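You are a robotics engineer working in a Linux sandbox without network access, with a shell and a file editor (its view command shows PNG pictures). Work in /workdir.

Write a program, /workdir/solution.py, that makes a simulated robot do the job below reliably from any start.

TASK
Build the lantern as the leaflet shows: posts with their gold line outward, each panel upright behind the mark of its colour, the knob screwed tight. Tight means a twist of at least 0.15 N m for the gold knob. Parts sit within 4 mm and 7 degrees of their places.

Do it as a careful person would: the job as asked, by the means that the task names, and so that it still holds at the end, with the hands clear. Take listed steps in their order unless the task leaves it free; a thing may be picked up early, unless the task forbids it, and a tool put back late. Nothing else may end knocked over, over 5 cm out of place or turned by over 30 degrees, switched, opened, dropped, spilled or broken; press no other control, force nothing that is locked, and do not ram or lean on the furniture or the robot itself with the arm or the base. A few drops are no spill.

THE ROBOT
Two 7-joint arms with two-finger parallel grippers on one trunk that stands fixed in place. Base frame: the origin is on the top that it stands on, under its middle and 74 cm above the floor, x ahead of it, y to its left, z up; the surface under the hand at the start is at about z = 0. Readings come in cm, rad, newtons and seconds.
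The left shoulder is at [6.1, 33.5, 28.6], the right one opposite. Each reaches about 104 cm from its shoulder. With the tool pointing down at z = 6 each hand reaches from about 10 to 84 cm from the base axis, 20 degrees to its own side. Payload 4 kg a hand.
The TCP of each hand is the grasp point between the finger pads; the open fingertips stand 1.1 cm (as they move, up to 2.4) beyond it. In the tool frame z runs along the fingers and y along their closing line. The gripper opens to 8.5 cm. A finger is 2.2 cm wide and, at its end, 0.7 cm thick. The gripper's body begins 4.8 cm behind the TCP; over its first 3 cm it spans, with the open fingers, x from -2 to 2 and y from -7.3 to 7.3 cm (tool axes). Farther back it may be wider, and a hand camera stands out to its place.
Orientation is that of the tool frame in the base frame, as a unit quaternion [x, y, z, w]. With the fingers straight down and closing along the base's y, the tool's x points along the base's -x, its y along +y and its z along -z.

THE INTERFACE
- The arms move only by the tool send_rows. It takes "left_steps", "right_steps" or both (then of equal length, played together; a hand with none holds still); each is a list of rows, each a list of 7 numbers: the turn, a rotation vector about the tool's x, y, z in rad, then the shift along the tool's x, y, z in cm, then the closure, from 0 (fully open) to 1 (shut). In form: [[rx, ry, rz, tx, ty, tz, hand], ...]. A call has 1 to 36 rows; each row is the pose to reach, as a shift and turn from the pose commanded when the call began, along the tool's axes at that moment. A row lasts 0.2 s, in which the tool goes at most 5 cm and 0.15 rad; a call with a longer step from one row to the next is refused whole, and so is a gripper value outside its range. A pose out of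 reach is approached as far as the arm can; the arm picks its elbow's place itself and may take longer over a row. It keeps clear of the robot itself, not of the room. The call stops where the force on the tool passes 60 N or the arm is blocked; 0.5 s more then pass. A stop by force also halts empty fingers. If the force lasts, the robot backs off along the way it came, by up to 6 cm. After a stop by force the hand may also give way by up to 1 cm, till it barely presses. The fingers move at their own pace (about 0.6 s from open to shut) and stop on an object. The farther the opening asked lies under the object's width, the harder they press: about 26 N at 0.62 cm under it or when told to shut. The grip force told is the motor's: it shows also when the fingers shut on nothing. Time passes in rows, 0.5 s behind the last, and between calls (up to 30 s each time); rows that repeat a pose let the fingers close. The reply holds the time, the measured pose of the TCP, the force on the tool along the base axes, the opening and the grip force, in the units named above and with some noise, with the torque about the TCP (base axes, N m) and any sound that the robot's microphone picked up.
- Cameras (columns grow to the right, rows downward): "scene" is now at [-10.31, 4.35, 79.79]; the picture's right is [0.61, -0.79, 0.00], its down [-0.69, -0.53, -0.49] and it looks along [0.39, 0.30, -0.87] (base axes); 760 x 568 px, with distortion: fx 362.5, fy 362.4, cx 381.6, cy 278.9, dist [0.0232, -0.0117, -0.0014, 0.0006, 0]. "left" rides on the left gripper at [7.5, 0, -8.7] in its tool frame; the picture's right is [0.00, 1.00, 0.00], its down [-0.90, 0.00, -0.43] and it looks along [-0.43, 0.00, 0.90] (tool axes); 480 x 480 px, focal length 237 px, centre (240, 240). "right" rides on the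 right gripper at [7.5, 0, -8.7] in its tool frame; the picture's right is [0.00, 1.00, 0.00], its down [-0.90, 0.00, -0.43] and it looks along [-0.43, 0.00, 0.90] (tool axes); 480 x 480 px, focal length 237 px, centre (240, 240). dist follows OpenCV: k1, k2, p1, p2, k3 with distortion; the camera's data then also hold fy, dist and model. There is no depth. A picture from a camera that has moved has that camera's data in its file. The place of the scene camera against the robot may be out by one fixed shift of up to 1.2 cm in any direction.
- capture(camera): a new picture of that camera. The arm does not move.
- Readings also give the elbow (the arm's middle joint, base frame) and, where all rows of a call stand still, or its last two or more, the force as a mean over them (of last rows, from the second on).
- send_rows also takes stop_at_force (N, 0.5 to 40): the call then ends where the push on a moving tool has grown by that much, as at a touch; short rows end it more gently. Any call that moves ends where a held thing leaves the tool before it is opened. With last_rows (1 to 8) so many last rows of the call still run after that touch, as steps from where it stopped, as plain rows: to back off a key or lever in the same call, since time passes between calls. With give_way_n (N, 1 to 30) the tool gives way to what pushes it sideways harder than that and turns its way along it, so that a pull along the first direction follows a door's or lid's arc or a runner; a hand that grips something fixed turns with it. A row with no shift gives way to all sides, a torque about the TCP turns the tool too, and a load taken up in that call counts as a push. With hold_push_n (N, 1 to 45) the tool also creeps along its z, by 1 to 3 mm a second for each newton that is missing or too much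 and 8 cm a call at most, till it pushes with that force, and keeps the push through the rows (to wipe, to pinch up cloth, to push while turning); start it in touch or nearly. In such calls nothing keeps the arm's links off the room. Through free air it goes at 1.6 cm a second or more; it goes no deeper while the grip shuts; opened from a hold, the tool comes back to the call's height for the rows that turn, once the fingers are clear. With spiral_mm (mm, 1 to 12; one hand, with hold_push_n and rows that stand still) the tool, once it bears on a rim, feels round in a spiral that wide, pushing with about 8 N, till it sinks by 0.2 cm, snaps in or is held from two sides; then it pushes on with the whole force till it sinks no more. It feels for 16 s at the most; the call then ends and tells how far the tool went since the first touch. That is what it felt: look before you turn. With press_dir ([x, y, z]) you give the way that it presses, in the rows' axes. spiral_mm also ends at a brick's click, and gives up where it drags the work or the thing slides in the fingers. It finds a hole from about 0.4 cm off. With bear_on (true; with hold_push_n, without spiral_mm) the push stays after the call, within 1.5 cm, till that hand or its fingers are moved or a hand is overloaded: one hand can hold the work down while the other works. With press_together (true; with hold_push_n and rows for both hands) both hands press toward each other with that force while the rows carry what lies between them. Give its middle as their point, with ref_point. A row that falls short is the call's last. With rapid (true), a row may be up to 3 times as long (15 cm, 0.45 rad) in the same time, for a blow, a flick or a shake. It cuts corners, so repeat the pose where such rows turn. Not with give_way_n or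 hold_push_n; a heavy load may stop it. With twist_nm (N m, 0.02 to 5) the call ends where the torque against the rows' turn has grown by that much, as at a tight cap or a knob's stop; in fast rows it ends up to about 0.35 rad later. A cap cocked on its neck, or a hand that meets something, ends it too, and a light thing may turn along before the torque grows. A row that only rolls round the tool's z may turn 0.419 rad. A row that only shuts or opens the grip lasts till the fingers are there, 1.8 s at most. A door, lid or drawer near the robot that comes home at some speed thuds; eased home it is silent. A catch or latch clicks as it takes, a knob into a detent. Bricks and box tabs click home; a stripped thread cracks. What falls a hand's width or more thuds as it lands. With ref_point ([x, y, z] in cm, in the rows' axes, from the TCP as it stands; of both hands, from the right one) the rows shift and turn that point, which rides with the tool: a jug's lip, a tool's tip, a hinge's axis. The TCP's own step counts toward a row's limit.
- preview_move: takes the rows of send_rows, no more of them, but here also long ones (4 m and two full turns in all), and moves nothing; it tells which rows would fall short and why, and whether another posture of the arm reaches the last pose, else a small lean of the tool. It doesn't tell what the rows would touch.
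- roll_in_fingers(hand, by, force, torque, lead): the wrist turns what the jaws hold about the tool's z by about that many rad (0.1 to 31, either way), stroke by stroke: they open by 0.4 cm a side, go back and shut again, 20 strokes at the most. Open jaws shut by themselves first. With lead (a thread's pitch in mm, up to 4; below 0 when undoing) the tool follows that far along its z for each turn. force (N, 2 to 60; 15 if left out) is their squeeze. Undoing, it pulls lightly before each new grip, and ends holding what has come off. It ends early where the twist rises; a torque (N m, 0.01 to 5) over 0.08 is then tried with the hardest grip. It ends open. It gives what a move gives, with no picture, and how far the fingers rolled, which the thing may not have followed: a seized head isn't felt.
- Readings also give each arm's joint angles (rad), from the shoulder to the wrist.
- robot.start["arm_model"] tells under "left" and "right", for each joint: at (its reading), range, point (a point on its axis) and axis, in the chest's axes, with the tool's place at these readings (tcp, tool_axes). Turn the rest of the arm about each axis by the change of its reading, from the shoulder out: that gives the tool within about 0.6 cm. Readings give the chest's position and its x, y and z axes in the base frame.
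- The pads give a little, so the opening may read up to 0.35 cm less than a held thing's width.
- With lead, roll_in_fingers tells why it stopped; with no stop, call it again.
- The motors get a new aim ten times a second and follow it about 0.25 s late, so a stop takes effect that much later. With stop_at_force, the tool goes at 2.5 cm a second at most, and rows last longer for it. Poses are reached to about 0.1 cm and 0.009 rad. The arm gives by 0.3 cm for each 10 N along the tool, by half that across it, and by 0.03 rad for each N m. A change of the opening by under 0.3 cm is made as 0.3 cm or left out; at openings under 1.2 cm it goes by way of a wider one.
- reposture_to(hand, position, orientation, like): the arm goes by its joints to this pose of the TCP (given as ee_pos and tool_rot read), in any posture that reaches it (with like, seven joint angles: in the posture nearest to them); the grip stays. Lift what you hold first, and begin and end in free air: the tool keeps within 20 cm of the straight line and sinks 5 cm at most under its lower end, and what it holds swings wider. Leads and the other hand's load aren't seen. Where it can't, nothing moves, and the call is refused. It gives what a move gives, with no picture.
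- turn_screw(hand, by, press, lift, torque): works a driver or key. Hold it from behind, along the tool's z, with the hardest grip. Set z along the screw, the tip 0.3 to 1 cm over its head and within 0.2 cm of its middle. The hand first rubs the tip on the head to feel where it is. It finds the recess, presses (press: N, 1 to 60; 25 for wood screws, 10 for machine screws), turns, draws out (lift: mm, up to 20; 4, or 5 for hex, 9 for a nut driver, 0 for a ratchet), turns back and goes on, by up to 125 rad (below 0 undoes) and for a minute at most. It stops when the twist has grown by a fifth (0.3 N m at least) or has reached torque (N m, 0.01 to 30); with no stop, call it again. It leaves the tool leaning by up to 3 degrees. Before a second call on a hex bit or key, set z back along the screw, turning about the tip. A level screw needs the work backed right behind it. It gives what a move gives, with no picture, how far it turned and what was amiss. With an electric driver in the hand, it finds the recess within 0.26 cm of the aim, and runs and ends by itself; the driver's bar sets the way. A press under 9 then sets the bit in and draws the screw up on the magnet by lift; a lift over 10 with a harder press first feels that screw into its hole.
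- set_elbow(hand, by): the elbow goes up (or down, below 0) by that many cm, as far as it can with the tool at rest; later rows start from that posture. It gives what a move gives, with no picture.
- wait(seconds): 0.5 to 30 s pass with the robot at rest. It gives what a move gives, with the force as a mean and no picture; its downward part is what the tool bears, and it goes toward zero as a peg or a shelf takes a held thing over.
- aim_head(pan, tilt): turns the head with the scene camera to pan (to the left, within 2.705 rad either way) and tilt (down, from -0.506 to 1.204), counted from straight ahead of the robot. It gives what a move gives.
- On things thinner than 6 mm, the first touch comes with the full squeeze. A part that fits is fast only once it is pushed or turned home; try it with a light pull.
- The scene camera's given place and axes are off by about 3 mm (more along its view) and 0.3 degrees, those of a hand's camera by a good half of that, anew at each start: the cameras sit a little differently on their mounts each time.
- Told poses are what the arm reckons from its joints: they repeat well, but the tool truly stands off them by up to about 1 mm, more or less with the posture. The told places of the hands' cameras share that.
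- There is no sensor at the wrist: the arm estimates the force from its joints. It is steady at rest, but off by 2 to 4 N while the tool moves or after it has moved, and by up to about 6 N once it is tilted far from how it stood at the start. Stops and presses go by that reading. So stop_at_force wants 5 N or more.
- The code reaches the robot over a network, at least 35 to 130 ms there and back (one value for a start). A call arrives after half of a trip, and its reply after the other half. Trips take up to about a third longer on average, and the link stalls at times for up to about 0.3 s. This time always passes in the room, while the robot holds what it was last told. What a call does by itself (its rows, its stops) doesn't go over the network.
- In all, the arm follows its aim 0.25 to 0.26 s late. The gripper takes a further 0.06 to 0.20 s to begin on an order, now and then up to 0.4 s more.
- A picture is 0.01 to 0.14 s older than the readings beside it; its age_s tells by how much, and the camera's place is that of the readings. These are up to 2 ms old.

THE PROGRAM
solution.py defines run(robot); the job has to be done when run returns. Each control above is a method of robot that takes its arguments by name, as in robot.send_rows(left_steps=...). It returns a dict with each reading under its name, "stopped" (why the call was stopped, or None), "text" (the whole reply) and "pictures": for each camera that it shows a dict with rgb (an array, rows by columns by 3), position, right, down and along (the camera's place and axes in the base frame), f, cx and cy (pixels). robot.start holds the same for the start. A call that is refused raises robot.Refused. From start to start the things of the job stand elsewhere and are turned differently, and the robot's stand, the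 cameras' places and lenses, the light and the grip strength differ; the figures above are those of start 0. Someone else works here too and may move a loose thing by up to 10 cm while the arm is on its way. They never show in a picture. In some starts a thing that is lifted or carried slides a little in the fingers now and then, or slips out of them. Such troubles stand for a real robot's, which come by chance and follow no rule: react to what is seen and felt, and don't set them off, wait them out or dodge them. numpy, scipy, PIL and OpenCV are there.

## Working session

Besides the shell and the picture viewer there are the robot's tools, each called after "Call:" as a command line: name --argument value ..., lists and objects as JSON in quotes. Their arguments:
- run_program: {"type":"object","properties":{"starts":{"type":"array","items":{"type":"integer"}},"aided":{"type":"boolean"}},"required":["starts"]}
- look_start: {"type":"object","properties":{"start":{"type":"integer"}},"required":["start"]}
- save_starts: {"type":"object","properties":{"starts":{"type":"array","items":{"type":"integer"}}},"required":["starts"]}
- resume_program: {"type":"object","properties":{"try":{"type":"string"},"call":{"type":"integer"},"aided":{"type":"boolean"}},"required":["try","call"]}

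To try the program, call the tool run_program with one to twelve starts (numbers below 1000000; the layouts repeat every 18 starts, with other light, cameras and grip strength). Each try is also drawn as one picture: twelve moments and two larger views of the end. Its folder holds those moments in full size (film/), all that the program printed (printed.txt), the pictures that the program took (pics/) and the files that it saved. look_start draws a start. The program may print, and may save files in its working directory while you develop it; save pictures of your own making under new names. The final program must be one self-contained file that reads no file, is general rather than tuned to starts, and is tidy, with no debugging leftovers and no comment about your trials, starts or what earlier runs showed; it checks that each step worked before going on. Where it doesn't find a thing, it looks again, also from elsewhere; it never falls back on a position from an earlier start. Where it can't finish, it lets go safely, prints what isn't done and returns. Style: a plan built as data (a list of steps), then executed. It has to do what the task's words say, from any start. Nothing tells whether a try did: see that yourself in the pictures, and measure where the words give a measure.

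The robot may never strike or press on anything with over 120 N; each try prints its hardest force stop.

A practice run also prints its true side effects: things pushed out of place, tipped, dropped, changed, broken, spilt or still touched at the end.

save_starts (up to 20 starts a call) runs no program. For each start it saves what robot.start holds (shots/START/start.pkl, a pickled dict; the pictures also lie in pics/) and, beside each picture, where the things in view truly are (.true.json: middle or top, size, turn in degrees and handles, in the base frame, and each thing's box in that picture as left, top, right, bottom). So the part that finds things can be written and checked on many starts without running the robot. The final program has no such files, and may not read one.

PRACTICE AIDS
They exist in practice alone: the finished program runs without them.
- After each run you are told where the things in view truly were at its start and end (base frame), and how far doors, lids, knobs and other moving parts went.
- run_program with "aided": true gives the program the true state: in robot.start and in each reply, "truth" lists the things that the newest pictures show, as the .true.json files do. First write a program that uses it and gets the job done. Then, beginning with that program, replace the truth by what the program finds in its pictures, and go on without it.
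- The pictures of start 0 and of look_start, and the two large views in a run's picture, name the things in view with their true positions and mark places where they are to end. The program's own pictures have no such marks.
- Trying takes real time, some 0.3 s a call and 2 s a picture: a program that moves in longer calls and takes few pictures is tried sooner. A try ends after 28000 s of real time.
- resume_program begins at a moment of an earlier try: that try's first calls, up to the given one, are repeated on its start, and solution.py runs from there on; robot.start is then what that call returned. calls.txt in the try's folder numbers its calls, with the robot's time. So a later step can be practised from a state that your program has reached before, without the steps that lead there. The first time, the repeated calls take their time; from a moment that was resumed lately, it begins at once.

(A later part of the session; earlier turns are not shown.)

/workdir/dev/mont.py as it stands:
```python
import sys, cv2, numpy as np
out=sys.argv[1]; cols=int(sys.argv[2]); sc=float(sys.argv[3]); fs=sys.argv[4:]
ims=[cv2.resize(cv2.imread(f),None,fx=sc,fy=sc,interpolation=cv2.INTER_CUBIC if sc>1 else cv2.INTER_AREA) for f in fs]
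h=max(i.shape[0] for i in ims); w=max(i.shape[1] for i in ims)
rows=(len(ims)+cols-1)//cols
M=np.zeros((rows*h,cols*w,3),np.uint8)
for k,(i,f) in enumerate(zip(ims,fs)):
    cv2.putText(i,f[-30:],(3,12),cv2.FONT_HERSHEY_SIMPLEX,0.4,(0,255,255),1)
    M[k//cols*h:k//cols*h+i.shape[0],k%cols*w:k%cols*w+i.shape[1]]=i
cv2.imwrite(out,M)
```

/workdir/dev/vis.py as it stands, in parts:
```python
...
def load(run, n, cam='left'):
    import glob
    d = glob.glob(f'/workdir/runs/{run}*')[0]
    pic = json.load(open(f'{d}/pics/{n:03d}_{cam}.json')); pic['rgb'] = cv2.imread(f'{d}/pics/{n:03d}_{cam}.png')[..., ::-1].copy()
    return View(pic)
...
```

View /workdir/dev/a.png

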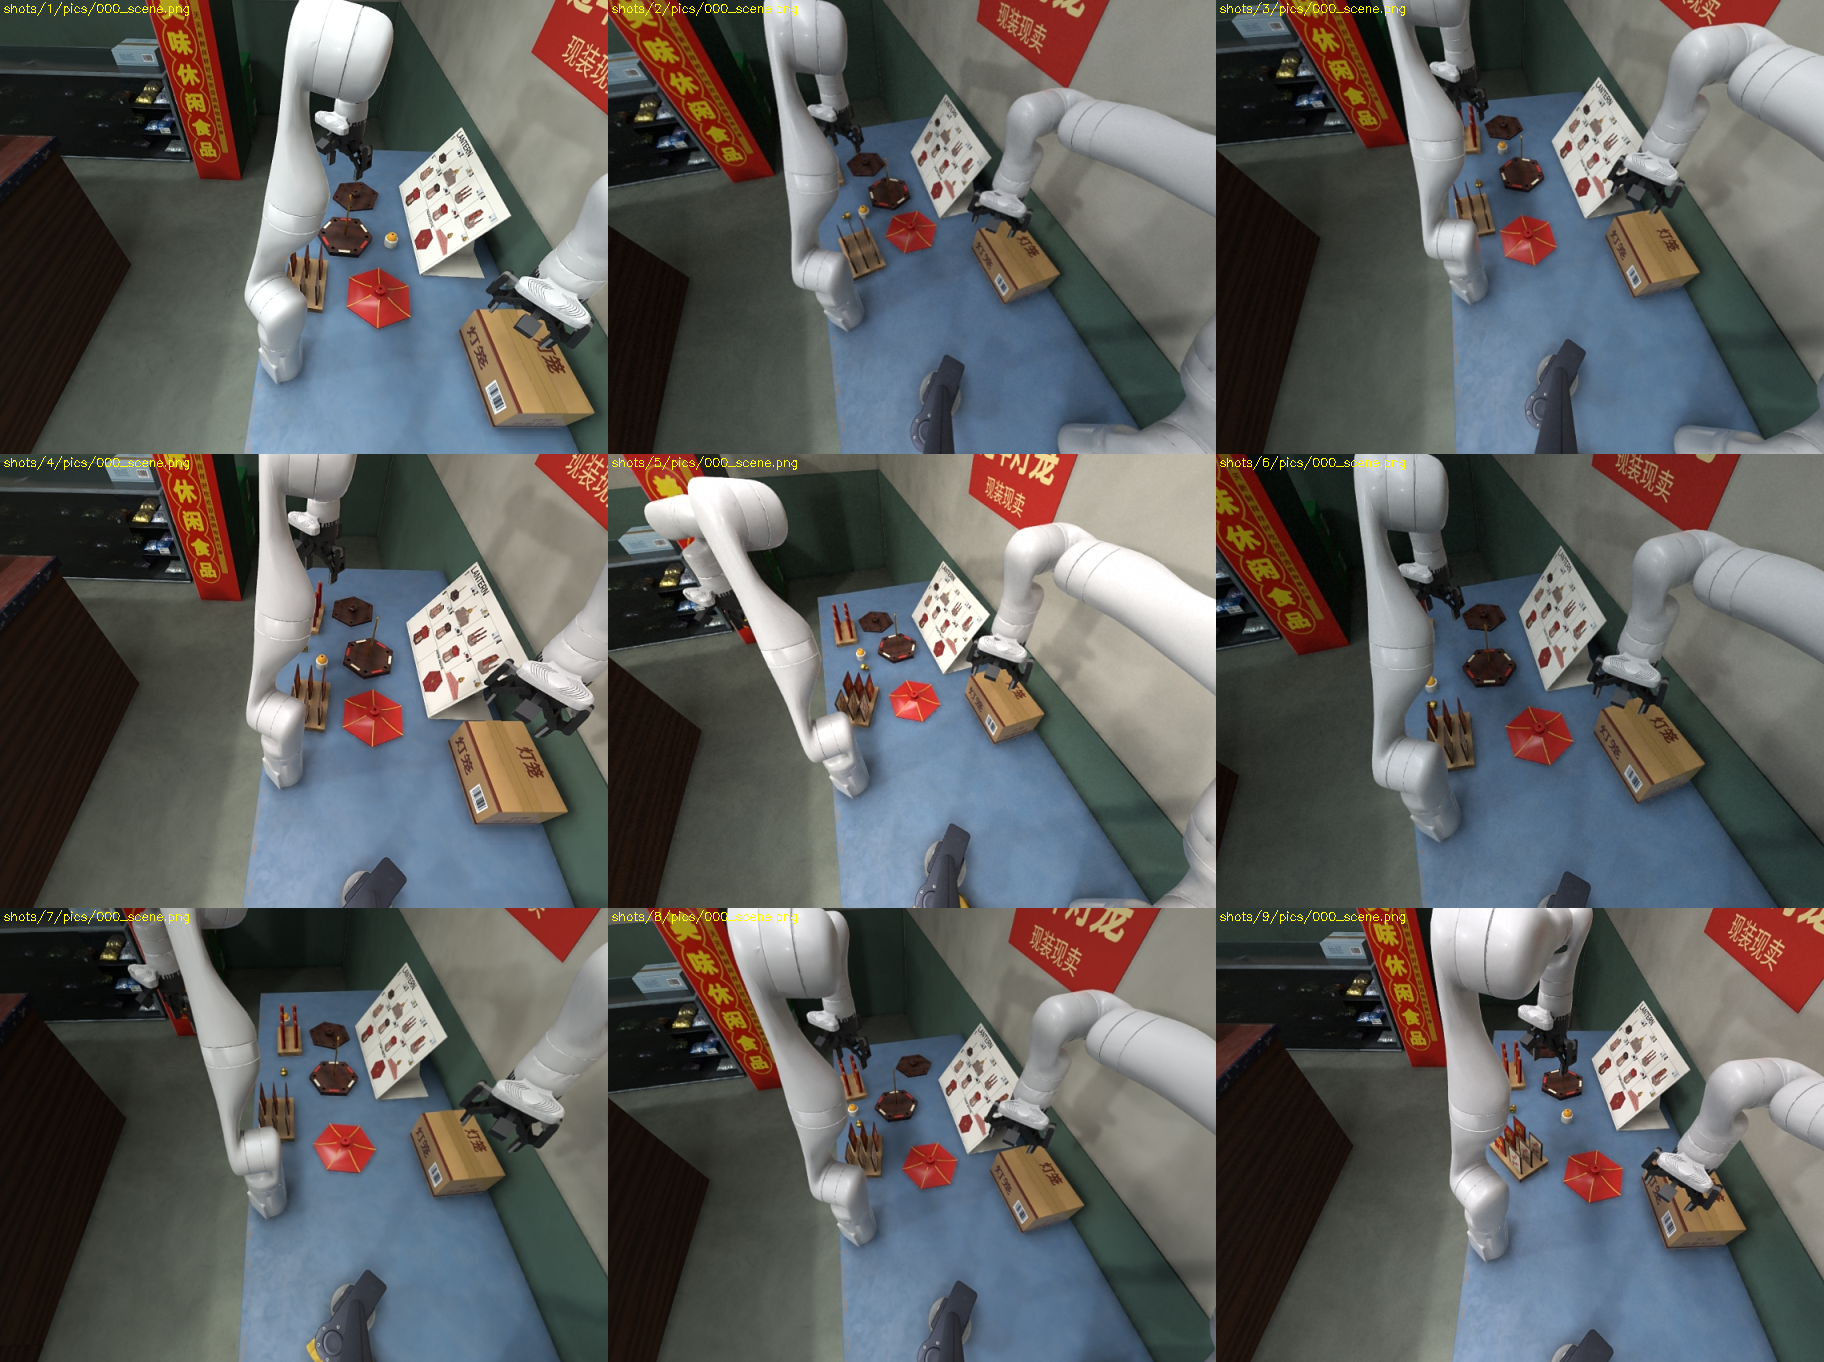

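View /workdir/dev/b.png

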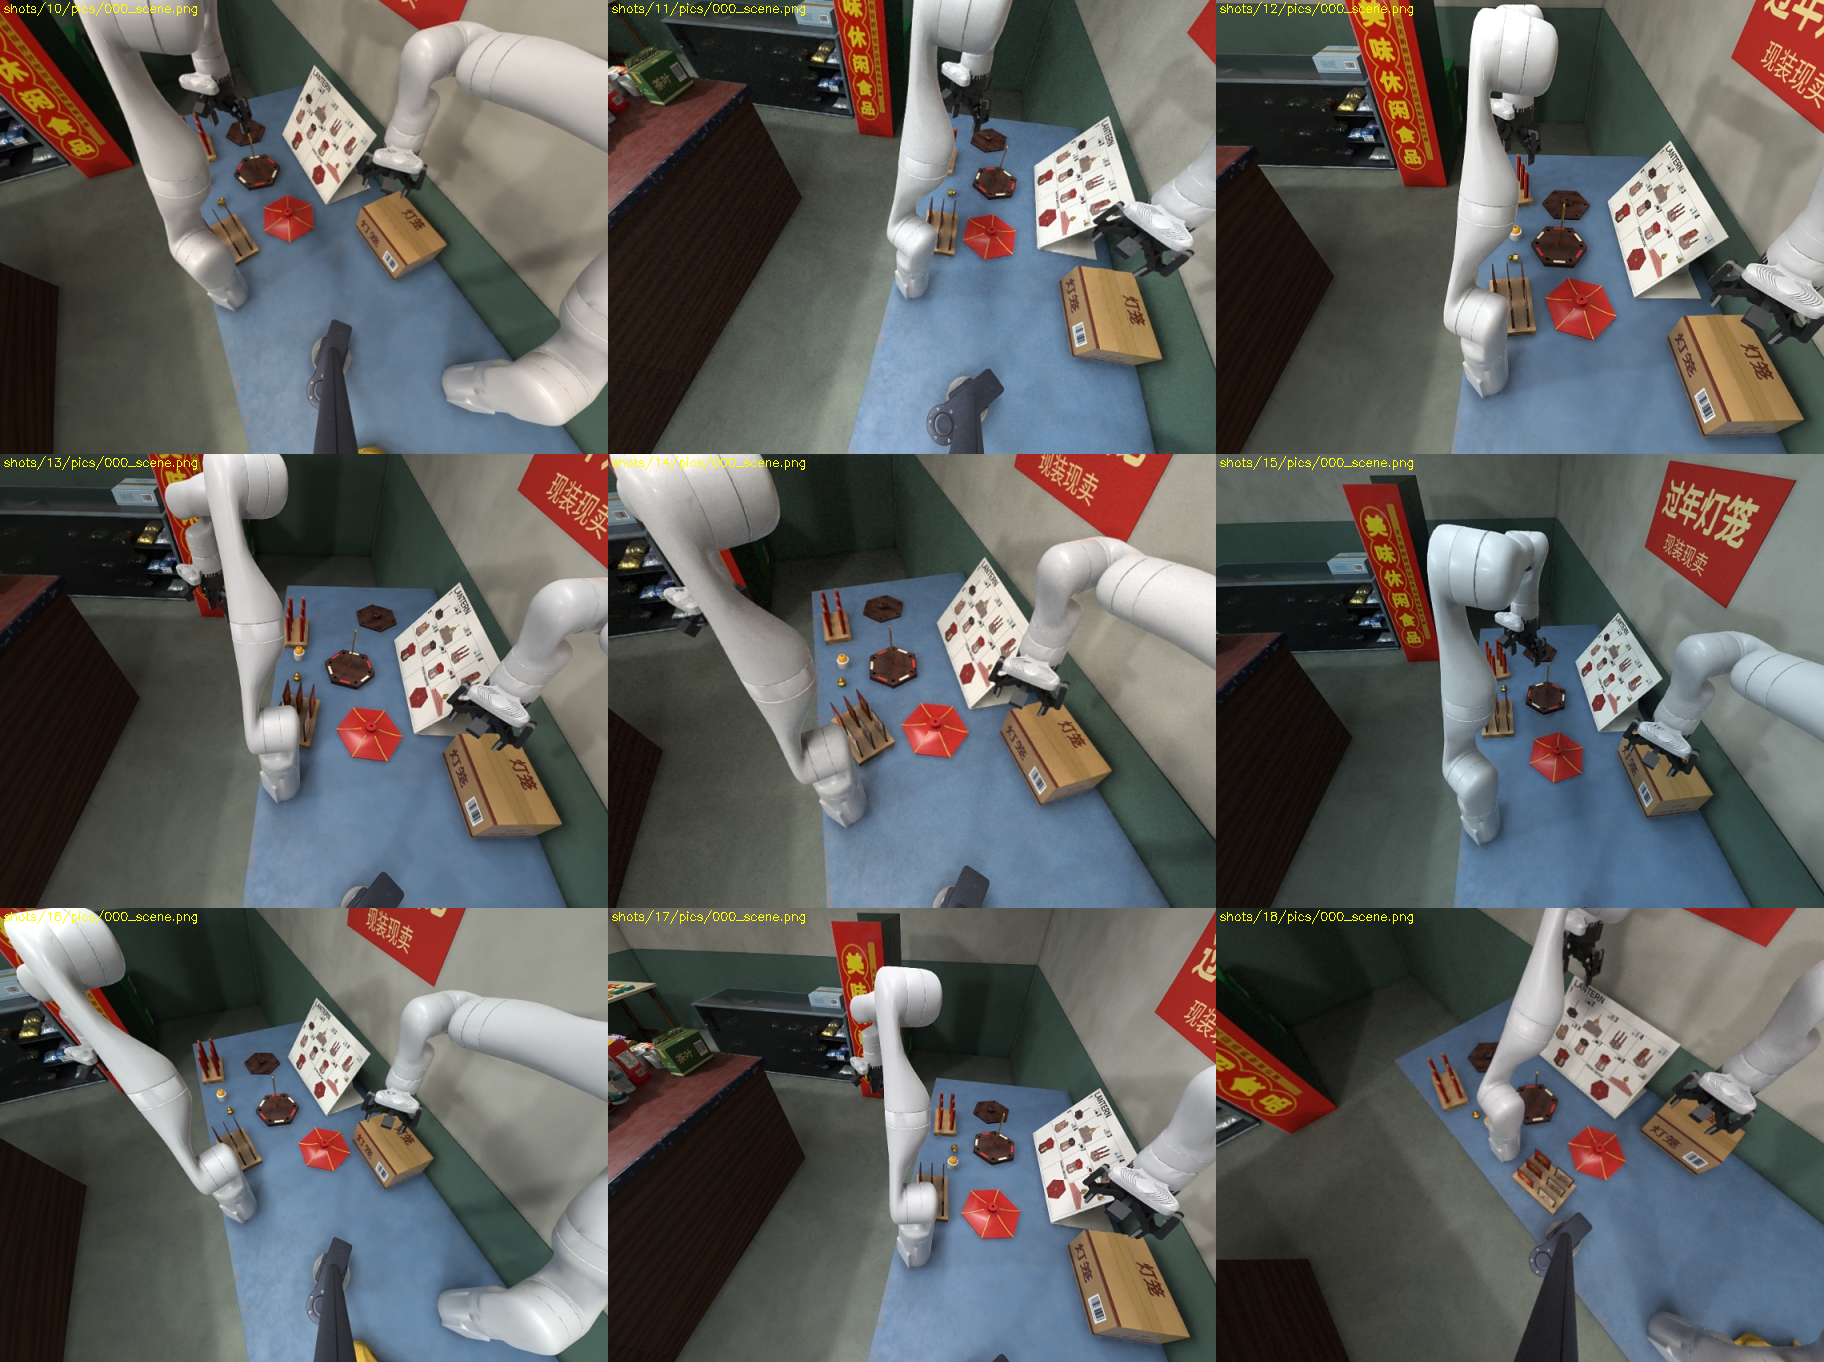

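```bash
cd /workdir; python - <<'E'
import pickle,numpy as np,json,glob
np.set_printoptions(precision=3,suppress=True,linewidth=150)
s=pickle.load(open('shots/1/start.pkl','rb'))
m=s['arm_model']['left']
for k in m: print(k,np.array(m[k]).tolist())
for n in range(18):
    s=pickle.load(open(f'shots/{n}/start.pkl','rb'))
    print(n,s['left_ee_pos'],s['right_ee_pos'],s['right_elbow'],s['pictures']['scene']['position'],s['head pan, tilt'])
names={}
for f in glob.glob('runs/*/pics/*.true.json')+glob.glob('shots/*/pics/*.true.json'):
    for t in json.load(open(f))['things']: names.setdefault(t['name'],t)
for n,t in names.items(): print(t)
E
ls runs/007_start1 runs/007_start1/pics | head -20; tail -c 1500 runs/007_start1/printed.txt
```

```text
at [0.05986, 0.27157, 0.68242, 1.57045, -0.17383, 1.36171, -2.50106]
range [[-3.05433, 3.05433], [-2.19911, 2.19911], [-3.05433, 3.05433], [0.03491, 2.53073], [-3.05433, 3.05433], [-2.04204, 2.04204], [-3.05433, 3.05433]]
point [[6.0, 33.0, -12.83], [6.03, 33.54, 0.0], [11.7, 33.84, 20.27], [17.69, 32.98, 40.43], [34.39, 44.65, 35.99], [42.71, 50.83, 33.79], [42.72, 50.82, 17.04]]
axis [[0.0, 0.0, -1.0], [0.0598, 0.9982, 0.0], [0.2677, -0.016, 0.9634], [-0.5601, 0.811, 0.1692], [0.7841, 0.5848, -0.2079], [-0.5979, 0.8016, -0.0001], [-0.0002, -0.0002, -1.0]]
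slides [False, False, False, False, False, False, False]
tcp [42.71, 50.81, 2.84]
tool_axes [[-1.0, -0.0004, 0.0002], [-0.0004, 1.0, -0.0002], [-0.0002, -0.0002, -1.0]]
0 [43.12, 45.53, 31.25] [37.43, 4.2, 30.68] [17.21, -19.39, 66.81] [-10.31   4.35  79.79] [0.653, 1.061]
1 [42.69, 50.81, 31.4] [37.52, 1.24, 25.84] [18.0, -21.09, 67.09] [-10.08   6.59  81.85] [0.84, 0.806]
2 [46.97, 58.77, 25.21] [37.38, 4.21, 25.98] [19.18, -19.7, 66.3] [-8.82  3.82 80.84] [0.489, 0.925]
3 [43.23, 61.59, 27.58] [37.2, 5.44, 30.6] [17.6, -18.7, 66.41] [-9.71  4.48 80.37] [0.62, 0.984]
4 [41.3, 58.05, 32.77] [37.57, 2.25, 31.68] [17.07, -21.12, 67.38] [-10.45   6.1   80.98] [0.833, 0.908]
5 [20.86, 78.2, 29.54] [37.02, 6.58, 31.56] [17.6, -17.91, 66.11] [-8.58  4.17 81.33] [0.511, 0.866]
6 [47.76, 58.1, 24.83] [37.35, 4.66, 27.83] [18.0, -19.0, 66.39] [-8.37  3.92 81.43] [0.475, 0.855]
7 [20.87, 78.17, 29.55] [37.63, 0.21, 33.14] [16.2, -22.61, 68.01] [-10.19   5.24  80.47] [0.735, 0.97]
8 [36.76, 56.36, 32.73] [37.08, 6.05, 29.23] [18.21, -18.29, 66.09] [-9.04  4.56 81.08] [0.581, 0.895]
9 [40.82, 46.57, 33.66] [37.01, 6.69, 22.21] [19.8, -16.9, 64.9] [-9.99  6.1  81.4 ] [0.792, 0.857]
10 [42.14, 46.27, 30.85] [37.63, 0.5, 28.36] [17.29, -22.0, 67.61] [-9.    2.71 80.14] [0.37, 1.014]
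11 [38.32, 55.15, 34.11] [37.3, 4.79, 32.73] [17.91, -19.82, 66.73] [-11.73   6.61  80.53] [0.998, 0.963]
12 [43.16, 62.58, 31.93] [37.62, 0.5, 31.28] [16.7, -22.29, 67.9] [-9.82  6.54 82.06] [0.813, 0.782]
13 [20.71, 78.21, 24.47] [37.17, 5.93, 26.48] [18.81, -18.11, 65.79] [-10.2    6.27  81.36] [0.824, 0.862]
14 [16.78, 66.24, 31.2] [37.02, 6.5, 27.25] [18.31, -17.7, 65.8] [-8.78  4.47 81.3 ] [0.555, 0.869]
15 [40.73, 48.04, 32.61] [37.23, 5.65, 25.67] [18.41, -17.9, 65.8] [-9.04  6.11 82.53] [0.721, 0.731]
16 [20.56, 78.06, 24.27] [37.6, 0.35, 25.48] [17.78, -21.51, 67.32] [-8.81  3.26 80.55] [0.426, 0.96]
17 [20.66, 78.14, 24.22] [36.98, 6.94, 31.7] [17.89, -17.8, 66.0] [-11.     7.49  82.09] [0.983, 0.78]
{'name': 'lantern foot', 'centre': [52.1, 47.7, 9.9], 'size': [18.4, 15.9, 19.7], 'yaw': 53.0, 'tilt': 0, 'foot_top_z': [0.0, 19.7], 'box': [354, 168, 411, 241]}
{'name': 'lantern lamp', 'centre': [58.9, 62.2, 2.4], 'size': [4.0, 3.8, 4.8], 'yaw': 121.0, 'tilt': 0, 'foot_top_z': [0.0, 4.8], 'box': [352, 176, 364, 194]}
{'name': 'lantern post', 'centre': [57.7, 83.1, 7.6], 'size': [1.6, 2.2, 13.6], 'yaw': 132.0, 'tilt': 0, 'foot_top_z': [0.9, 14.4], 'box': [302, 137, 311, 164]}
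{'name': 'red lantern panel', 'centre': [25.3, 55.4, 6.0], 'size': [6.2, 0.4, 10.8], 'yaw': -130.0, 'tilt': 2, 'foot_top_z': [0.6, 11.4], 'box': [296, 229, 308, 268]}
{'name': 'cream lantern panel', 'centre': [19.9, 48.9, 6.0], 'size': [6.2, 0.4, 10.8], 'yaw': -130.0, 'tilt': 2, 'foot_top_z': [0.6, 11.4], 'box': [300, 253, 309, 274]}
{'name': 'lantern crown', 'centre': [71.6, 71.4, 1.4], 'size': [18.0, 15.7, 2.8], 'yaw': -126.0, 'tilt': 0, 'foot_top_z': [0.0, 2.8], 'box': [335, 143, 384, 176]}
{'name': 'lantern roof', 'centre': [29.4, 28.9, 2.3], 'size': [20.0, 17.3, 4.6], 'yaw': -133.0, 'tilt': 0, 'foot_top_z': [0.0, 4.6], 'box': [355, 268, 426, 332]}
{'name': 'gold knob', 'centre': [38.4, 57.9, 1.7], 'size': [2.8, 2.7, 3.3], 'yaw': -137.0, 'tilt': 0, 'foot_top_z': [0.0, 3.3], 'box': [406, 288, 416, 299]}
{'name': 'lantern carton', 'centre': [43.7, -4.8, 6.0], 'size': [22.0, 15.0, 12.0], 'yaw': -132.0, 'tilt': 0, 'foot_top_z': [0.0, 12.0], 'box': [573, 402, 730, 547]}
runs/007_start1:
calls.txt
film
film.png
pics
printed.txt
solution.py

runs/007_start1/pics:
000_left.json
000_left.png
000_right.json
000_right.png
000_scene.json
000_scene.png
007_left.json
007_left.png
012_left.json
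012_left.png
018_left.json
err [ 0.07 -0.01  0.14] rerr [ 0.    -0.     0.001] F [-3.7, 0.7, 0.4] T [0.0, -0.55, 0.07] w 2.84 30.0 q [-0.478  0.677 -0.841  2.232  0.916  0.63  -1.194] ["stopped in row 5 (left hand): the force on the tool changed by as much as was asked; the commanded pose now lies on the row's line, as far along as the tool got"]
roof 309.4 [([0.02, -0.03, 3.23], 0, -136.0, 2.84), 2.84, ([0.05, -0.04, 3.24], 0, -136.0, 2.84), 2.84, ([0.04, -0.0, 3.69], 0, -136.0, 2.84)]
STOP t 311.4 p [37.72 29.    6.  ] err [0.02 0.   0.5 ] rerr [ 0.    -0.     0.001] F [-0.5, 0.1, 0.4] T [0.03, 0.03, 0.03] w 2.84 29.8 q [-0.468  0.654 -0.82   2.232  0.874  0.62  -1.152] ["stopped in row 5 (left hand): the force on the tool changed by as much as was asked; the commanded pose now lies on the row's line, as far along as the tool got"]
roof 333.6 [([-0.0, 0.02, 3.28], 0, -136.0, 2.84), 2.84, ([0.09, -0.04, 3.29], 0, -136.0, 2.84), 2.84, ([0.06, -0.0, 3.55], 0, -136.0, 2.84)]
STOP t 335.8 p [37.76 28.99  5.85] err [-0.04 -0.01  0.35] rerr [-0.     0.002  0.001] F [-1.4, -0.5, 2.0] T [0.26, -0.16, 0.02] w 2.84 30.4 q [-0.463  0.658 -0.815  2.231  0.876  0.616 -1.152] ["stopped in row 5 (left hand): the force on the tool changed by as much as was asked; the commanded pose now lies on the row's line, as far along as the tool got"]
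end t 337.5 p [37.77 28.99  5.85] err [0.01 0.   0.  ] rerr [0. 0. 0.] F [-1.1, -0.5, 1.4] T [0.28, -0.17, 0.02] w 6.48 0.0 q [-0.463  0.658 -0.815  2.229  0.876  0.616 -1.152] []
```

```bash
mkdir -p /workdir/src; cd /workdir/src
cat > a_geometry.py <<'E'
"""Builds the six-sided lantern with the left arm and its hand camera.

Lengths are in cm and angles in rad; poses are 4 x 4 matrices in the base frame.
Every thing is a set of convex pieces, which serve to find it in pictures and to
keep the arm clear of it.
"""
from functools import lru_cache
from itertools import combinations, product

import cv2
import numpy as np
from scipy.optimize import linear_sum_assignment
from scipy.spatial import ConvexHull, cKDTree
from scipy.spatial.transform import Rotation


class Trouble(Exception):
    """A step did not work out as planned."""


class Slipped(Trouble):
    """The held part has left the fingers."""


# ---------------------------------------------------------------- geometry

X, Y, Z = np.eye(3)
DEG = np.pi / 180
SIXTH = np.pi / 3
inv, norm = np.linalg.inv, np.linalg.norm


def shift(x=0.0, y=0.0, z=0.0):
    pose = np.eye(4)
    pose[:3, 3] = x, y, z
    return pose


def spin(axis, angle=1.0):
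    pose = np.eye(4)
    pose[:3, :3] = cv2.Rodrigues(np.asarray(axis, float) * angle)[0]
    return pose


def screw(six):
    """The pose for a shift and a rotation vector."""
    return shift(*six[:3]) @ spin(six[3:])


def unscrew(pose):
    return np.r_[pose[:3, 3], Rotation.from_matrix(pose[:3, :3]).as_rotvec()]


def moved(pose, points):
    return points @ pose[:3, :3].T + pose[:3, 3]


def heading(pose):
    return np.arctan2(pose[1, 0], pose[0, 0])


def tilt(pose):
    return np.arccos(np.clip(pose[2, 2], -1, 1))


def pointing_down(yaw, lean):
    """A tool that points down; a lean above 0 puts its camera on the under side."""
    return spin(Z, yaw) @ spin(Y, np.pi - lean)


class Piece:
    """A convex solid of one colour."""

    def __init__(self, points, colour=None, pose=np.eye(4)):
        points = moved(pose, np.array(points, float))
        hull = ConvexHull(points)
        self.colour = colour
        self.corners = points[hull.vertices]
        self.triangles = points[hull.simplices]
        self.planes = hull.equations[np.unique(hull.equations.round(3) + 0.0, axis=0, return_index=True)[1]]

    def distance(self, points):
        return (points @ self.planes[:, :3].T + self.planes[:, 3]).max(-1)

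    def edges(self):
        """Each edge's two ends and the normals of its two faces."""
        on = abs(self.corners @ self.planes[:, :3].T + self.planes[:, 3]) < 2e-3
        for i, j in combinations(range(len(on)), 2):
            faces = self.planes[on[i] & on[j], :3]
            if len(faces) == 2:
                yield self.corners[i], self.corners[j], faces[0], faces[1]

    def skin(self, pitch):
        """Points all over the surface, about pitch apart."""
        points = []
        for a, b, c in self.triangles:
            n = int(np.ceil(max(norm(b - a), norm(c - a), norm(c - b)) / pitch))
            u, v = (np.array([(i, j) for i in range(n + 1) for j in range(n + 1 - i)]) / n).T
            points.append(a + u[:, None] * (b - a) + v[:, None] * (c - a))
        points = np.concatenate([self.corners] + points)
        return points[np.unique(np.round(points / pitch * 1.3), axis=0, return_index=True)[1]]


def box(xs, ys, zs, colour=None, pose=np.eye(4)):
    """A box; a single number for xs or ys is a width about the middle."""
    xs, ys = ((-s / 2, s / 2) if np.isscalar(s) else s for s in (xs, ys))
    return Piece(list(product(xs, ys, zs)), colour, pose)


def lathe(sides, profile, colour=None, pose=np.eye(4)):
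    """A many-sided solid from (radius, height) pairs, with a corner on the x axis."""
    angles = np.arange(sides) * 2 * np.pi / sides
    return Piece([(r * np.cos(a), r * np.sin(a), z) for r, z in profile for a in angles], colour, pose)


class Solid:
    """Several convex pieces, for quick tests on many points."""

    def __init__(self, pieces):
        self.pieces = pieces
        self.planes = np.concatenate([p.planes for p in pieces])
        self.firsts = np.cumsum([0] + [len(p.planes) for p in pieces[:-1]])
        self.corners = np.concatenate([p.corners for p in pieces])
        self.middle = (self.corners.min(0) + self.corners.max(0)) / 2
        self.radius = norm(self.corners - self.middle, axis=1).max()

    def distance(self, points):
        heights = points @ self.planes[:, :3].T + self.planes[:, 3]
        return np.maximum.reduceat(heights, self.firsts, axis=1).min(1)

    def hides(self, points, eye, slack=0.03):
        """Which points lie behind the solid as seen from the eye."""
        rays = points - eye
        height = self.planes[:, :3] @ eye + self.planes[:, 3] + slack
        rate = rays @ self.planes[:, :3].T
        cross = -height / np.where(abs(rate) < 1e-9, 1e-9, rate)
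        enter = np.maximum.reduceat(np.where(rate <= -1e-9, cross, 0), self.firsts, axis=1)
        leave = np.minimum.reduceat(np.where(rate > -1e-9, cross, 1), self.firsts, axis=1)
        return (np.maximum(enter, 0) < np.minimum(leave, 1)).any(1)


# ---------------------------------------------------------------- the hand

OPEN = 8.5


def linkage(width):
    """The angle of the finger links and the place (y, z) of a fingertip's pivot."""
    angle = np.arccos((width / 2 - 0.57) / np.hypot(3.7, 4.4)) - np.arctan2(4.4, 3.7)
    return angle, np.array([width / 2 + 0.75, -7.75 + 3.7 * np.sin(angle) + 4.4 * np.cos(angle)])


def fingertip(width):
    """How far the fingertips stand beyond the TCP."""
    return linkage(width)[1][1] + 4.45


@lru_cache(None)
def hand(width):
    """The gripper, its camera and the wrist in the tool frame."""
    angle, pivot = linkage(width)
    driver, spring = np.array([3.06, -8.35]), np.array([1.32, -7.75])
    knuckle = driver + 3.17 * np.array([np.cos(angle - 0.12), np.sin(angle - 0.12)])
    coupler = pivot + (1.8, -0.65)
    ring = np.array([(np.cos(a), np.sin(a)) for a in np.arange(8) * np.pi / 4])
    pad = [(width / 2 + y, pivot[1] + z) for y, z in ((0, 0.6), (0, 4.45), (0.7, 4.45), (1.35, 1.4))]
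    outlines = [(1.1, pad),
                (1.35, [*(pivot + 0.6 * ring), *(coupler + 0.6 * ring), pad[3]]),
                (1.95, [*(pivot + 0.55 * ring), *(spring + 0.55 * ring)]),
                (1.4, [*(driver + 0.8 * ring), *(knuckle + 0.8 * ring), *(coupler + 0.6 * ring)])]
    fingers = [Piece([(x, side * y, z) for y, z in outline for x in (-half, half)])
               for half, outline in outlines for side in (-1, 1)]
    return Solid(fingers + [box(4.0, 4.6, (-8, -4.8)),
                            lathe(10, [(3.0, -7.0), (4.0, -8.3), (4.0, -14.2)]),
                            box((-5.7, 0), 5.0, (-13, -8)),
                            box((0, 10.0), 4.8, (-12.5, -8)),
                            box((0, 8.5), 10.0, (-19.5, -14.5)),
                            lathe(10, [(5.0, -14.2), (5.0, -32)])])
E
cat > c_arm.py <<'E'
# ---------------------------------------------------------------- the arm

class Chain:
    """Forward and inverse kinematics of one arm."""

    FREE = [0, 1, 3, 4, 5, 6]

    def __init__(self, start, side):
        model = start["arm_model"][side]
        axes, origin = np.array(start["chest axes"], float).T, np.array(start["chest position"], float)
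        self.at = np.array(model["at"])
        self.low, self.high = np.array(model["range"]).T
        self.points = np.array(model["point"]) @ axes.T + origin
        self.axes = np.array(model["axis"]) @ axes.T
        self.axes /= norm(self.axes, axis=1)[:, None]
        self.tcp = axes @ model["tcp"] + origin
        self.tool = Rotation.from_matrix(axes @ np.array(model["tool_axes"]).T).as_matrix()
        self.base = self.points[0, :2]
        self.shoulder = np.r_[self.base, self.points[1, 2]]

    def forward(self, angles):
        """The tool's pose, and a point on each joint's axis and its direction."""
        turn, offset = np.eye(3), np.zeros(3)
        points, axes = np.empty((7, 3)), np.empty((7, 3))
        for i in range(7):
            points[i], axes[i] = turn @ self.points[i] + offset, turn @ self.axes[i]
            turn = turn @ cv2.Rodrigues(self.axes[i] * (angles[i] - self.at[i]))[0]
            offset = points[i] - turn @ self.points[i]
        pose = shift(*(turn @ self.tcp + offset))
        pose[:3, :3] = turn @ self.tool
        return pose, points, axes

    def reach(self, pose, near=None, swivel=0.0):
        """Joint angles for a pose, following on from near if given; None if there are none."""
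        wrist = pose[:3, 3] - 31 * pose[:3, 2] - self.shoulder
        if not 26 < norm(wrist) < 72.6:
            return None
        angles = np.array([-np.arctan2(wrist[1], wrist[0]), 0.4, swivel, 1.5, 0, 1.2, 0] if near is None else near)
        for _ in range(25):
            now, points, axes = self.forward(angles)
            error = np.r_[(pose[:3, 3] - now[:3, 3]) / 30, cv2.Rodrigues(pose[:3, :3] @ now[:3, :3].T)[0].ravel()]
            if abs(error).max() < 1e-3:
                return angles if abs(angles[6]) < self.high[6] - 0.15 else None
            jacobian = np.c_[np.cross(axes, now[:3, 3] - points) / 30, axes].T[:, self.FREE]
            step = jacobian.T @ np.linalg.solve(jacobian @ jacobian.T + 1e-4 * np.eye(6), error)
            angles[self.FREE] += step * min(1, 0.6 / abs(step[:5]).max())
            if near is None:
                angles[6] = (angles[6] + np.pi) % (2 * np.pi) - np.pi
            angles[:6] = np.clip(angles[:6], self.low[:6] + 0.08, self.high[:6] - 0.08)
        return None


class Arm:
    """Moves one arm and keeps track of what it was last told and what it read."""

    def __init__(self, robot, side):
        self.robot, self.side = robot, side
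        self.chain = Chain(robot.start, side)
        self.reply = robot.start
        self.aim = self.pose
        self.closure = 1 - min(self.width, OPEN) / OPEN

    def reading(self, name):
        return np.array(self.reply[f"{self.side}_{name}"], float)

    @property
    def pose(self):
        pose = shift(*self.reading("ee_pos"))
        pose[:3, :3] = Rotation.from_quat(self.reading("tool_rot")).as_matrix()
        return pose

    @property
    def angles(self):
        return self.reading("joint angles")

    @property
    def width(self):
        return float(self.reading("gripper_width"))

    def call(self, control, aim, **arguments):
        """Runs one control; tells whether it was stopped."""
        try:
            self.reply = getattr(self.robot, control)(**arguments)
        except self.robot.Refused as refusal:
            raise Trouble(f"the robot refused a move ({refusal})")
        stopped = self.reply["stopped"]
        self.aim = self.pose if stopped or aim is None else aim
        if stopped and "left the tool" in stopped:
            raise Slipped("the part slipped out of the fingers")
        return bool(stopped)

    def rows(self, poses, **options):
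        rows = [[*map(float, np.roll(unscrew(inv(self.aim) @ pose), 3)), self.closure] for pose in poses]
        return self.call("send_rows", poses[-1], **{f"{self.side}_steps": rows}, **options)

    def line(self, goal, step=2.5, **options):
        """Goes straight to a pose and rests there; tells whether it was stopped on the way."""
        start, way = self.aim, unscrew(inv(self.aim) @ goal)
        count = int(max(1, np.ceil(norm(way[:3]) / step), np.ceil(norm(way[3:]) / 0.12)))
        poses = [start @ screw(way * k / count) for k in range(1, count + 1)] + [goal]
        return any(self.rows(poses[i:i + 36], **options) for i in range(0, len(poses), 36))

    def go(self, goal, step=2.5, **options):
        """A straight move that has to arrive."""
        if self.line(goal, step, **options):
            raise Trouble("the hand met something on its way")
        self.arrived(goal)

    def arrived(self, goal):
        miss = unscrew(inv(goal) @ self.pose)
        if norm(miss[:3]) > 0.4 or norm(miss[3:]) > 0.04:
            self.aim = self.pose
            raise Trouble("the arm fell short of its aim")

    def settle(self, goal):
        """Takes out what the arm's reading is still off from a pose."""
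        for _ in range(3):
            miss = unscrew(inv(self.pose) @ goal)
            if norm(miss[:3]) < 0.02 and norm(miss[3:]) < 0.0015:
                break
            self.rows([self.aim @ screw(miss)] * 3)

    def grip(self, width):
        self.closure = float(1 - width / OPEN)
        self.rows([self.aim] * 4)

    def swing(self, angles, pose=None):
        """Goes by the joints to a posture."""
        pose = self.chain.forward(angles)[0] if pose is None else pose
        if self.call("reposture_to", pose, hand=self.side, position=pose[:3, 3].tolist(),
                     orientation=Rotation.from_matrix(pose[:3, :3]).as_quat().tolist(), like=angles.tolist()):
            raise Trouble("the arm met something on its way")
        self.arrived(pose)
E
cat > /workdir/dev/exp_survey.py <<'E'
def run(robot):
    import pickle
    L, R = Arm(robot, 'left'), Arm(robot, 'right')
    out = []
    b = R.chain.base; p = R.aim[:3, 3]; d = p[:2] - b; d /= norm(d)
    R.go(shift(0, 0, 36 - p[2]) @ R.aim)
    R.go(shift(*(b + 27 * d - p[:2]), 0) @ R.aim)
    print(R.pose[:3, 3], R.angles, R.reading('elbow'))
    L.go(shift(0, 0, 38 - L.aim[2, 3]) @ L.aim)
    for az, r, z, lean in [(90, 32, 42, 15), (55, 36, 42, 30), (25, 36, 42, 30), (-15, 32, 42, 5), (-60, 26, 42, -5), (20, 30, 42, -10), (70, 30, 42, -10)]:
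        T = shift(*L.chain.base, z) @ spin(Z, az * DEG) @ shift(r) @ pointing_down(0, -lean * DEG)
        q = L.chain.reach(T)
        if q is None:
            T = T @ spin(Z, 0.4); q = L.chain.reach(T)
        print(az, q)
        try:
            L.swing(q, T)
        except Trouble as e:
            print(e); continue
        c = robot.capture(camera='left')
        out.append((c['pictures']['left'], L.reply, c.get('truth')))
    pickle.dump(out, open('views.pkl', 'wb'))
E
cd /workdir; cat src/a_geometry.py src/c_arm.py dev/exp_survey.py > solution.py
python - <<'E'
import pickle,numpy as np
exec(open('/workdir/solution.py').read())
np.set_printoptions(precision=3,suppress=True,linewidth=150)
s=pickle.load(open('shots/0/start.pkl','rb'))
c=Chain(s,'left')
for az, r, z, lean in [(90, 32, 42, 15), (55, 36, 42, 30), (25, 36, 42, 30), (-15, 32, 42, 5), (-60, 26, 42, -5), (20, 30, 42, -10), (70, 30, 42, -10)]:
  for sg in (1,-1):
    T = shift(*c.base, z) @ spin(Z, az * DEG) @ shift(r) @ pointing_down(0, sg*lean * DEG)
    print(sg,T[:3,2],T[:3,0],c.reach(T), c.reach(T@spin(Z,.4)))
p=s['pictures']['scene']
for uv in [(432,455),(415,485),(455,410),(440,440),(445,567)]:
    r=np.array(p['along'])+np.array(p['right'])*(uv[0]-p['cx'])/p['f']+np.array(p['down'])*(uv[1]-p['cy'])/p['f']
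    print(uv,np.array(p['position'])-r*p['position'][2]/r[2])
E
```

```text
1 [ 0.     0.259 -0.966] [-0.    -0.966 -0.259] None [-1.577 -0.176  0.     1.687 -0.002  1.369 -2.736]
-1 [-0.    -0.259 -0.966] [-0.    -0.966  0.259] None [-1.575  0.207  0.     1.296  0.001  1.9   -2.738]
1 [ 0.287  0.41  -0.866] [-0.497 -0.709 -0.5  ] None [-0.967 -0.262  0.     1.847 -0.004  1.034 -2.734]
-1 [-0.287 -0.41  -0.866] [-0.497 -0.709  0.5  ] None None
1 [ 0.453  0.211 -0.866] [-0.785 -0.366 -0.5  ] None [-0.443 -0.262  0.     1.847 -0.004  1.034 -2.734]
-1 [-0.453 -0.211 -0.866] [-0.785 -0.366  0.5  ] None None
1 [ 0.084 -0.023 -0.996] [-0.962  0.258 -0.087] None [ 0.257 -0.049  0.     1.549 -0.     1.554 -2.737]
-1 [-0.084  0.023 -0.996] [-0.962  0.258  0.087] None [ 0.258  0.08   0.     1.418  0.     1.731 -2.738]
1 [-0.044  0.075 -0.996] [-0.498  0.863  0.087] None [ 1.042 -0.063  0.     1.562  0.     1.729 -2.737]
-1 [ 0.044 -0.075 -0.996] [-0.498  0.863 -0.087] None [ 1.041 -0.191  0.     1.669 -0.001  1.576 -2.736]
1 [-0.163 -0.059 -0.985] [-0.925 -0.337  0.174] None [-0.353  0.095  0.     1.412  0.001  1.809 -2.738]
-1 [ 0.163  0.059 -0.985] [-0.925 -0.337 -0.174] None [-0.355 -0.161  0.     1.656 -0.001  1.471 -2.736]
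1 [-0.059 -0.163 -0.985] [-0.337 -0.925  0.174] None [-1.226  0.095  0.     1.412  0.001  1.809 -2.738]
-1 [ 0.059  0.163 -0.985] [-0.337 -0.925 -0.174] None [-1.228 -0.161  0.     1.656 -0.001  1.471 -2.736]
(432, 455) [-0.619 -0.822  0.   ]
(415, 485) [-6.916 -1.095  0.   ]
(455, 410) [9.417 0.045 0.   ]
(440, 440) [ 2.643 -0.597  0.   ]
(445, 567) [-13.972 -12.367   0.   ]
```

```bash
cd /workdir; sed -i 's/pointing_down(0, -lean \* DEG)/pointing_down(0, lean * DEG)/; s/(-60, 26, 42, -5), (20, 30, 42, -10), (70, 30, 42, -10)/(-70, 24, 42, 0), (15, 30, 42, 0), (65, 30, 42, 0)/' dev/exp_survey.py; cat src/a_geometry.py src/c_arm.py dev/exp_survey.py > solution.py
```

```text
(no output)
```

Call:
run_program --starts '[0,7]' --aided true

```text
start 0: the program ran to its end; ended at 30 s after 17 calls; force stops 0; side effects: none; picture: runs/009_start0/film.png
truly, at the start (base frame, cm): lantern foot middle [24.7, 40.3, 9.9], turned 29.0 degrees; lantern lamp middle [7.3, 44.2, 2.4], turned -159.0 degrees; lantern post middle [2.8, 71.4, 7.6], turned 165.0 degrees; red lantern panel middle [2.8, 19.5, 6.0], turned -82.0 degrees; lantern post middle [1.4, 66.1, 7.6], turned 165.0 degrees; cream lantern panel middle [3.9, 11.2, 6.0], turned -82.0 degrees; lantern post middle [0.0, 60.8, 7.6], turned 165.0 degrees; red lantern panel middle [6.8, 20.0, 6.0], turned -82.0 degrees; lantern post middle [7.7, 70.2, 7.6], turned 165.0 degrees; cream lantern panel middle [7.9, 11.7, 6.0], turned -82.0 degrees; lantern post middle [6.3, 64.8, 7.6], turned 165.0 degrees; red lantern panel middle [10.7, 20.6, 6.0], turned -82.0 degrees; lantern post middle [4.9, 59.5, 7.6], turned 165.0 degrees; cream lantern panel middle [11.9, 12.2, 6.0], turned -82.0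 degrees; lantern crown middle [25.6, 69.9, 1.4], turned 143.0 degrees; lantern roof middle [28.6, 12.2, 2.3], turned 1.0 degrees
truly, at the end (base frame, cm): lantern foot middle [24.7, 40.3, 9.9], turned 29.0 degrees; lantern lamp middle [7.3, 44.2, 2.4], turned -159.0 degrees; lantern post middle [2.8, 71.4, 7.6], turned 165.0 degrees; red lantern panel middle [2.8, 19.5, 6.0], turned -82.0 degrees; lantern post middle [1.4, 66.1, 7.6], turned 165.0 degrees; cream lantern panel middle [3.9, 11.2, 6.0], turned -82.0 degrees; lantern post middle [0.0, 60.8, 7.6], turned 165.0 degrees; red lantern panel middle [6.8, 20.0, 6.0], turned -82.0 degrees; lantern post middle [7.7, 70.2, 7.6], turned 165.0 degrees; cream lantern panel middle [7.9, 11.7, 6.0], turned -82.0 degrees; lantern post middle [6.3, 64.8, 7.6], turned 165.0 degrees; red lantern panel middle [10.7, 20.6, 6.0], turned -82.0 degrees; lantern post middle [4.9, 59.5, 7.6], turned 165.0 degrees; cream lantern panel middle [11.9, 12.2, 6.0], turned -82.0 degrees; lantern crown middle [25.6, 69.9, 1.4], turned 143.0 degrees; lantern roof middle [28.6, 12.2, 2.3], turned 1.0 degrees
[ 23.34 -12.41  35.98] [ 8.810e-01 -1.050e-01  1.400e-02  1.787e+00  2.000e-03  1.456e+00
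  2.274e+00] [  3.61 -36.7   70.41]
90 [-1.57676656e+00 -1.76450349e-01  0.00000000e+00  1.68748266e+00
 -1.53492398e-03  1.36871745e+00 -2.73585660e+00]
55 [-0.96684995 -0.26218953  0.          1.84656409 -0.00385162  1.03350406
 -2.73391864]
25 [-0.44325118 -0.26218953  0.          1.84656409 -0.00385162  1.03350406
 -2.73391864]
-15 [ 2.56839974e-01 -4.87782798e-02  0.00000000e+00  1.54923614e+00
 -4.59890691e-04  1.55382658e+00 -2.73697170e+00]
-70 [ 1.21567821e+00 -1.74309414e-01  0.00000000e+00  1.65257890e+00
 -4.92089369e-05  1.66326307e+00 -2.73584592e+00]
15 [-2.66541289e-01 -3.20548454e-02  0.00000000e+00  1.52968517e+00
  2.34998787e-06  1.64388709e+00 -2.73717532e+00]
65 [-1.13920592e+00 -3.20548454e-02  0.00000000e+00  1.52968517e+00
  2.34998787e-06  1.64388709e+00 -2.73717532e+00]

start 7: the program ran to its end; ended at 28 s after 17 calls; force stops 0; side effects: none; picture: runs/009_start7/film.png
truly, at the start (base frame, cm): lantern foot middle [55.2, 49.8, 9.9], turned 70.0 degrees; lantern lamp middle [67.5, 87.1, 2.4], turned 173.0 degrees; lantern post middle [61.4, 82.3, 7.6], turned 136.0 degrees; red lantern panel middle [27.2, 57.8, 6.0], turned -136.0 degrees; lantern post middle [57.5, 78.4, 7.6], turned 136.0 degrees; cream lantern panel middle [21.2, 52.0, 6.0], turned -136.0 degrees; lantern post middle [53.7, 74.4, 7.6], turned 136.0 degrees; red lantern panel middle [30.0, 55.0, 6.0], turned -136.0 degrees; lantern post middle [64.9, 78.8, 7.6], turned 136.0 degrees; cream lantern panel middle [24.0, 49.1, 6.0], turned -136.0 degrees; lantern post middle [61.1, 74.9, 7.6], turned 136.0 degrees; red lantern panel middle [32.8, 52.1, 6.0], turned -136.0 degrees; lantern post middle [57.3, 70.9, 7.6], turned 136.0 degrees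; cream lantern panel middle [26.8, 46.2, 6.0], turned -136.0 degrees; lantern crown middle [74.1, 67.4, 1.4], turned -126.0 degrees; lantern roof middle [34.1, 28.4, 2.3], turned -53.0 degrees
truly, at the end (base frame, cm): lantern foot middle [55.2, 49.8, 9.9], turned 70.0 degrees; lantern lamp middle [67.5, 87.1, 2.4], turned 173.0 degrees; lantern post middle [61.4, 82.3, 7.6], turned 136.0 degrees; red lantern panel middle [27.2, 57.8, 6.0], turned -136.0 degrees; lantern post middle [57.5, 78.4, 7.6], turned 136.0 degrees; cream lantern panel middle [21.2, 52.0, 6.0], turned -136.0 degrees; lantern post middle [53.7, 74.4, 7.6], turned 136.0 degrees; red lantern panel middle [30.0, 55.0, 6.0], turned -136.0 degrees; lantern post middle [64.9, 78.8, 7.6], turned 136.0 degrees; cream lantern panel middle [24.0, 49.1, 6.0], turned -136.0 degrees; lantern post middle [61.1, 74.9, 7.6], turned 136.0 degrees; red lantern panel middle [32.8, 52.1, 6.0], turned -136.0 degrees; lantern post middle [57.3, 70.9, 7.6], turned 136.0 degrees; cream lantern panel middle [26.8, 46.2, 6.0], turned -136.0 degrees; lantern crown middle [74.1, 67.4, 1.4], turned -126.0 degrees; lantern roof middle [34.1, 28.4, 2.3], turned -53.0 degrees
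[ 24.61 -13.46  36.02] [ 0.798 -0.103 -0.007  1.784  0.     1.457  2.339] [  3.42 -36.51  70.4 ]
90 [-1.57632080e+00 -1.76595400e-01  0.00000000e+00  1.68719465e+00
 -1.38315917e-03  1.36914960e+00 -2.73596284e+00]
55 [-0.96637402 -0.26234513  0.          1.84633956 -0.00363448  1.03388315
 -2.73408097]
25 [-0.44277524 -0.26234513  0.          1.84633956 -0.00363448  1.03388315
 -2.73408097]
-15 [ 2.57247028e-01 -4.89147559e-02  0.00000000e+00  1.54891765e+00
 -3.45184283e-04  1.55428085e+00 -2.73703535e+00]
-70 [ 1.21611940e+00 -1.74446430e-01  0.00000000e+00  1.65222038e+00
  6.98628920e-05  1.66375848e+00 -2.73594785e+00]
15 [-2.66137763e-01 -3.21889961e-02  0.00000000e+00  1.52934618e+00
  1.08488838e-04  1.64435957e+00 -2.73723633e+00]
65 [-1.13880239e+00 -3.21889961e-02  0.00000000e+00  1.52934618e+00
  1.08488838e-04  1.64435957e+00 -2.73723633e+00]
```

```bash
cd /workdir; python dev/mont.py dev/a.png 4 0.95 $(ls runs/009_start0/pics/*_left.png | tail -7) runs/009_start0/pics/000_scene.png $(ls runs/009_start7/pics/*_left.png | tail -7) >/dev/null; python - <<'E'
import pickle
v=pickle.load(open('/workdir/runs/009_start0/views.pkl','rb'))
names={}
for p,r,t in v:
    for x in t: names[x['name']]=x
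for n in names.values(): print(n)
print({k:v[0][0][k] for k in v[0][0] if k!='rgb'})
E
python dev/mont.py dev/a.png 4 0.95 $(ls runs/009_start0/pics/*_left.png | tail -7) $(ls runs/009_start7/pics/*_left.png | tail -7|head -5)
```

```text
{'name': 'lantern foot', 'centre': [24.7, 40.3, 9.9], 'size': [18.4, 15.9, 19.7], 'yaw': 29.0, 'tilt': 0, 'foot_top_z': [0.0, 19.7]}
{'name': 'lantern lamp', 'centre': [7.3, 44.2, 2.4], 'size': [4.0, 3.8, 4.8], 'yaw': -159.0, 'tilt': 0, 'foot_top_z': [0.0, 4.8]}
{'name': 'lantern post', 'centre': [4.9, 59.5, 7.6], 'size': [1.6, 2.2, 13.6], 'yaw': 165.0, 'tilt': 0, 'foot_top_z': [0.9, 14.4]}
{'name': 'red lantern panel', 'centre': [10.7, 20.6, 6.0], 'size': [6.2, 0.4, 10.8], 'yaw': -82.0, 'tilt': 2, 'foot_top_z': [0.6, 11.4]}
{'name': 'cream lantern panel', 'centre': [11.9, 12.2, 6.0], 'size': [6.2, 0.4, 10.8], 'yaw': -82.0, 'tilt': 2, 'foot_top_z': [0.6, 11.4]}
{'name': 'lantern crown', 'centre': [25.6, 69.9, 1.4], 'size': [18.0, 15.7, 2.8], 'yaw': 143.0, 'tilt': 0, 'foot_top_z': [0.0, 2.8]}
{'name': 'lantern roof', 'centre': [28.6, 12.2, 2.3], 'size': [20.0, 17.3, 4.6], 'yaw': 1.0, 'tilt': 0, 'foot_top_z': [0.0, 4.6]}
{'position': array([ 3.07, 56.04, 48.63]), 'right': array([-0.9206,  0.3777,  0.0991]), 'down': array([0.3513, 0.6903, 0.6325]), 'along': array([ 0.1704,  0.6171, -0.7682]), 'f': 237.0, 'cx': 240.0, 'cy': 240.0, 'age_s': 0.025}
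```

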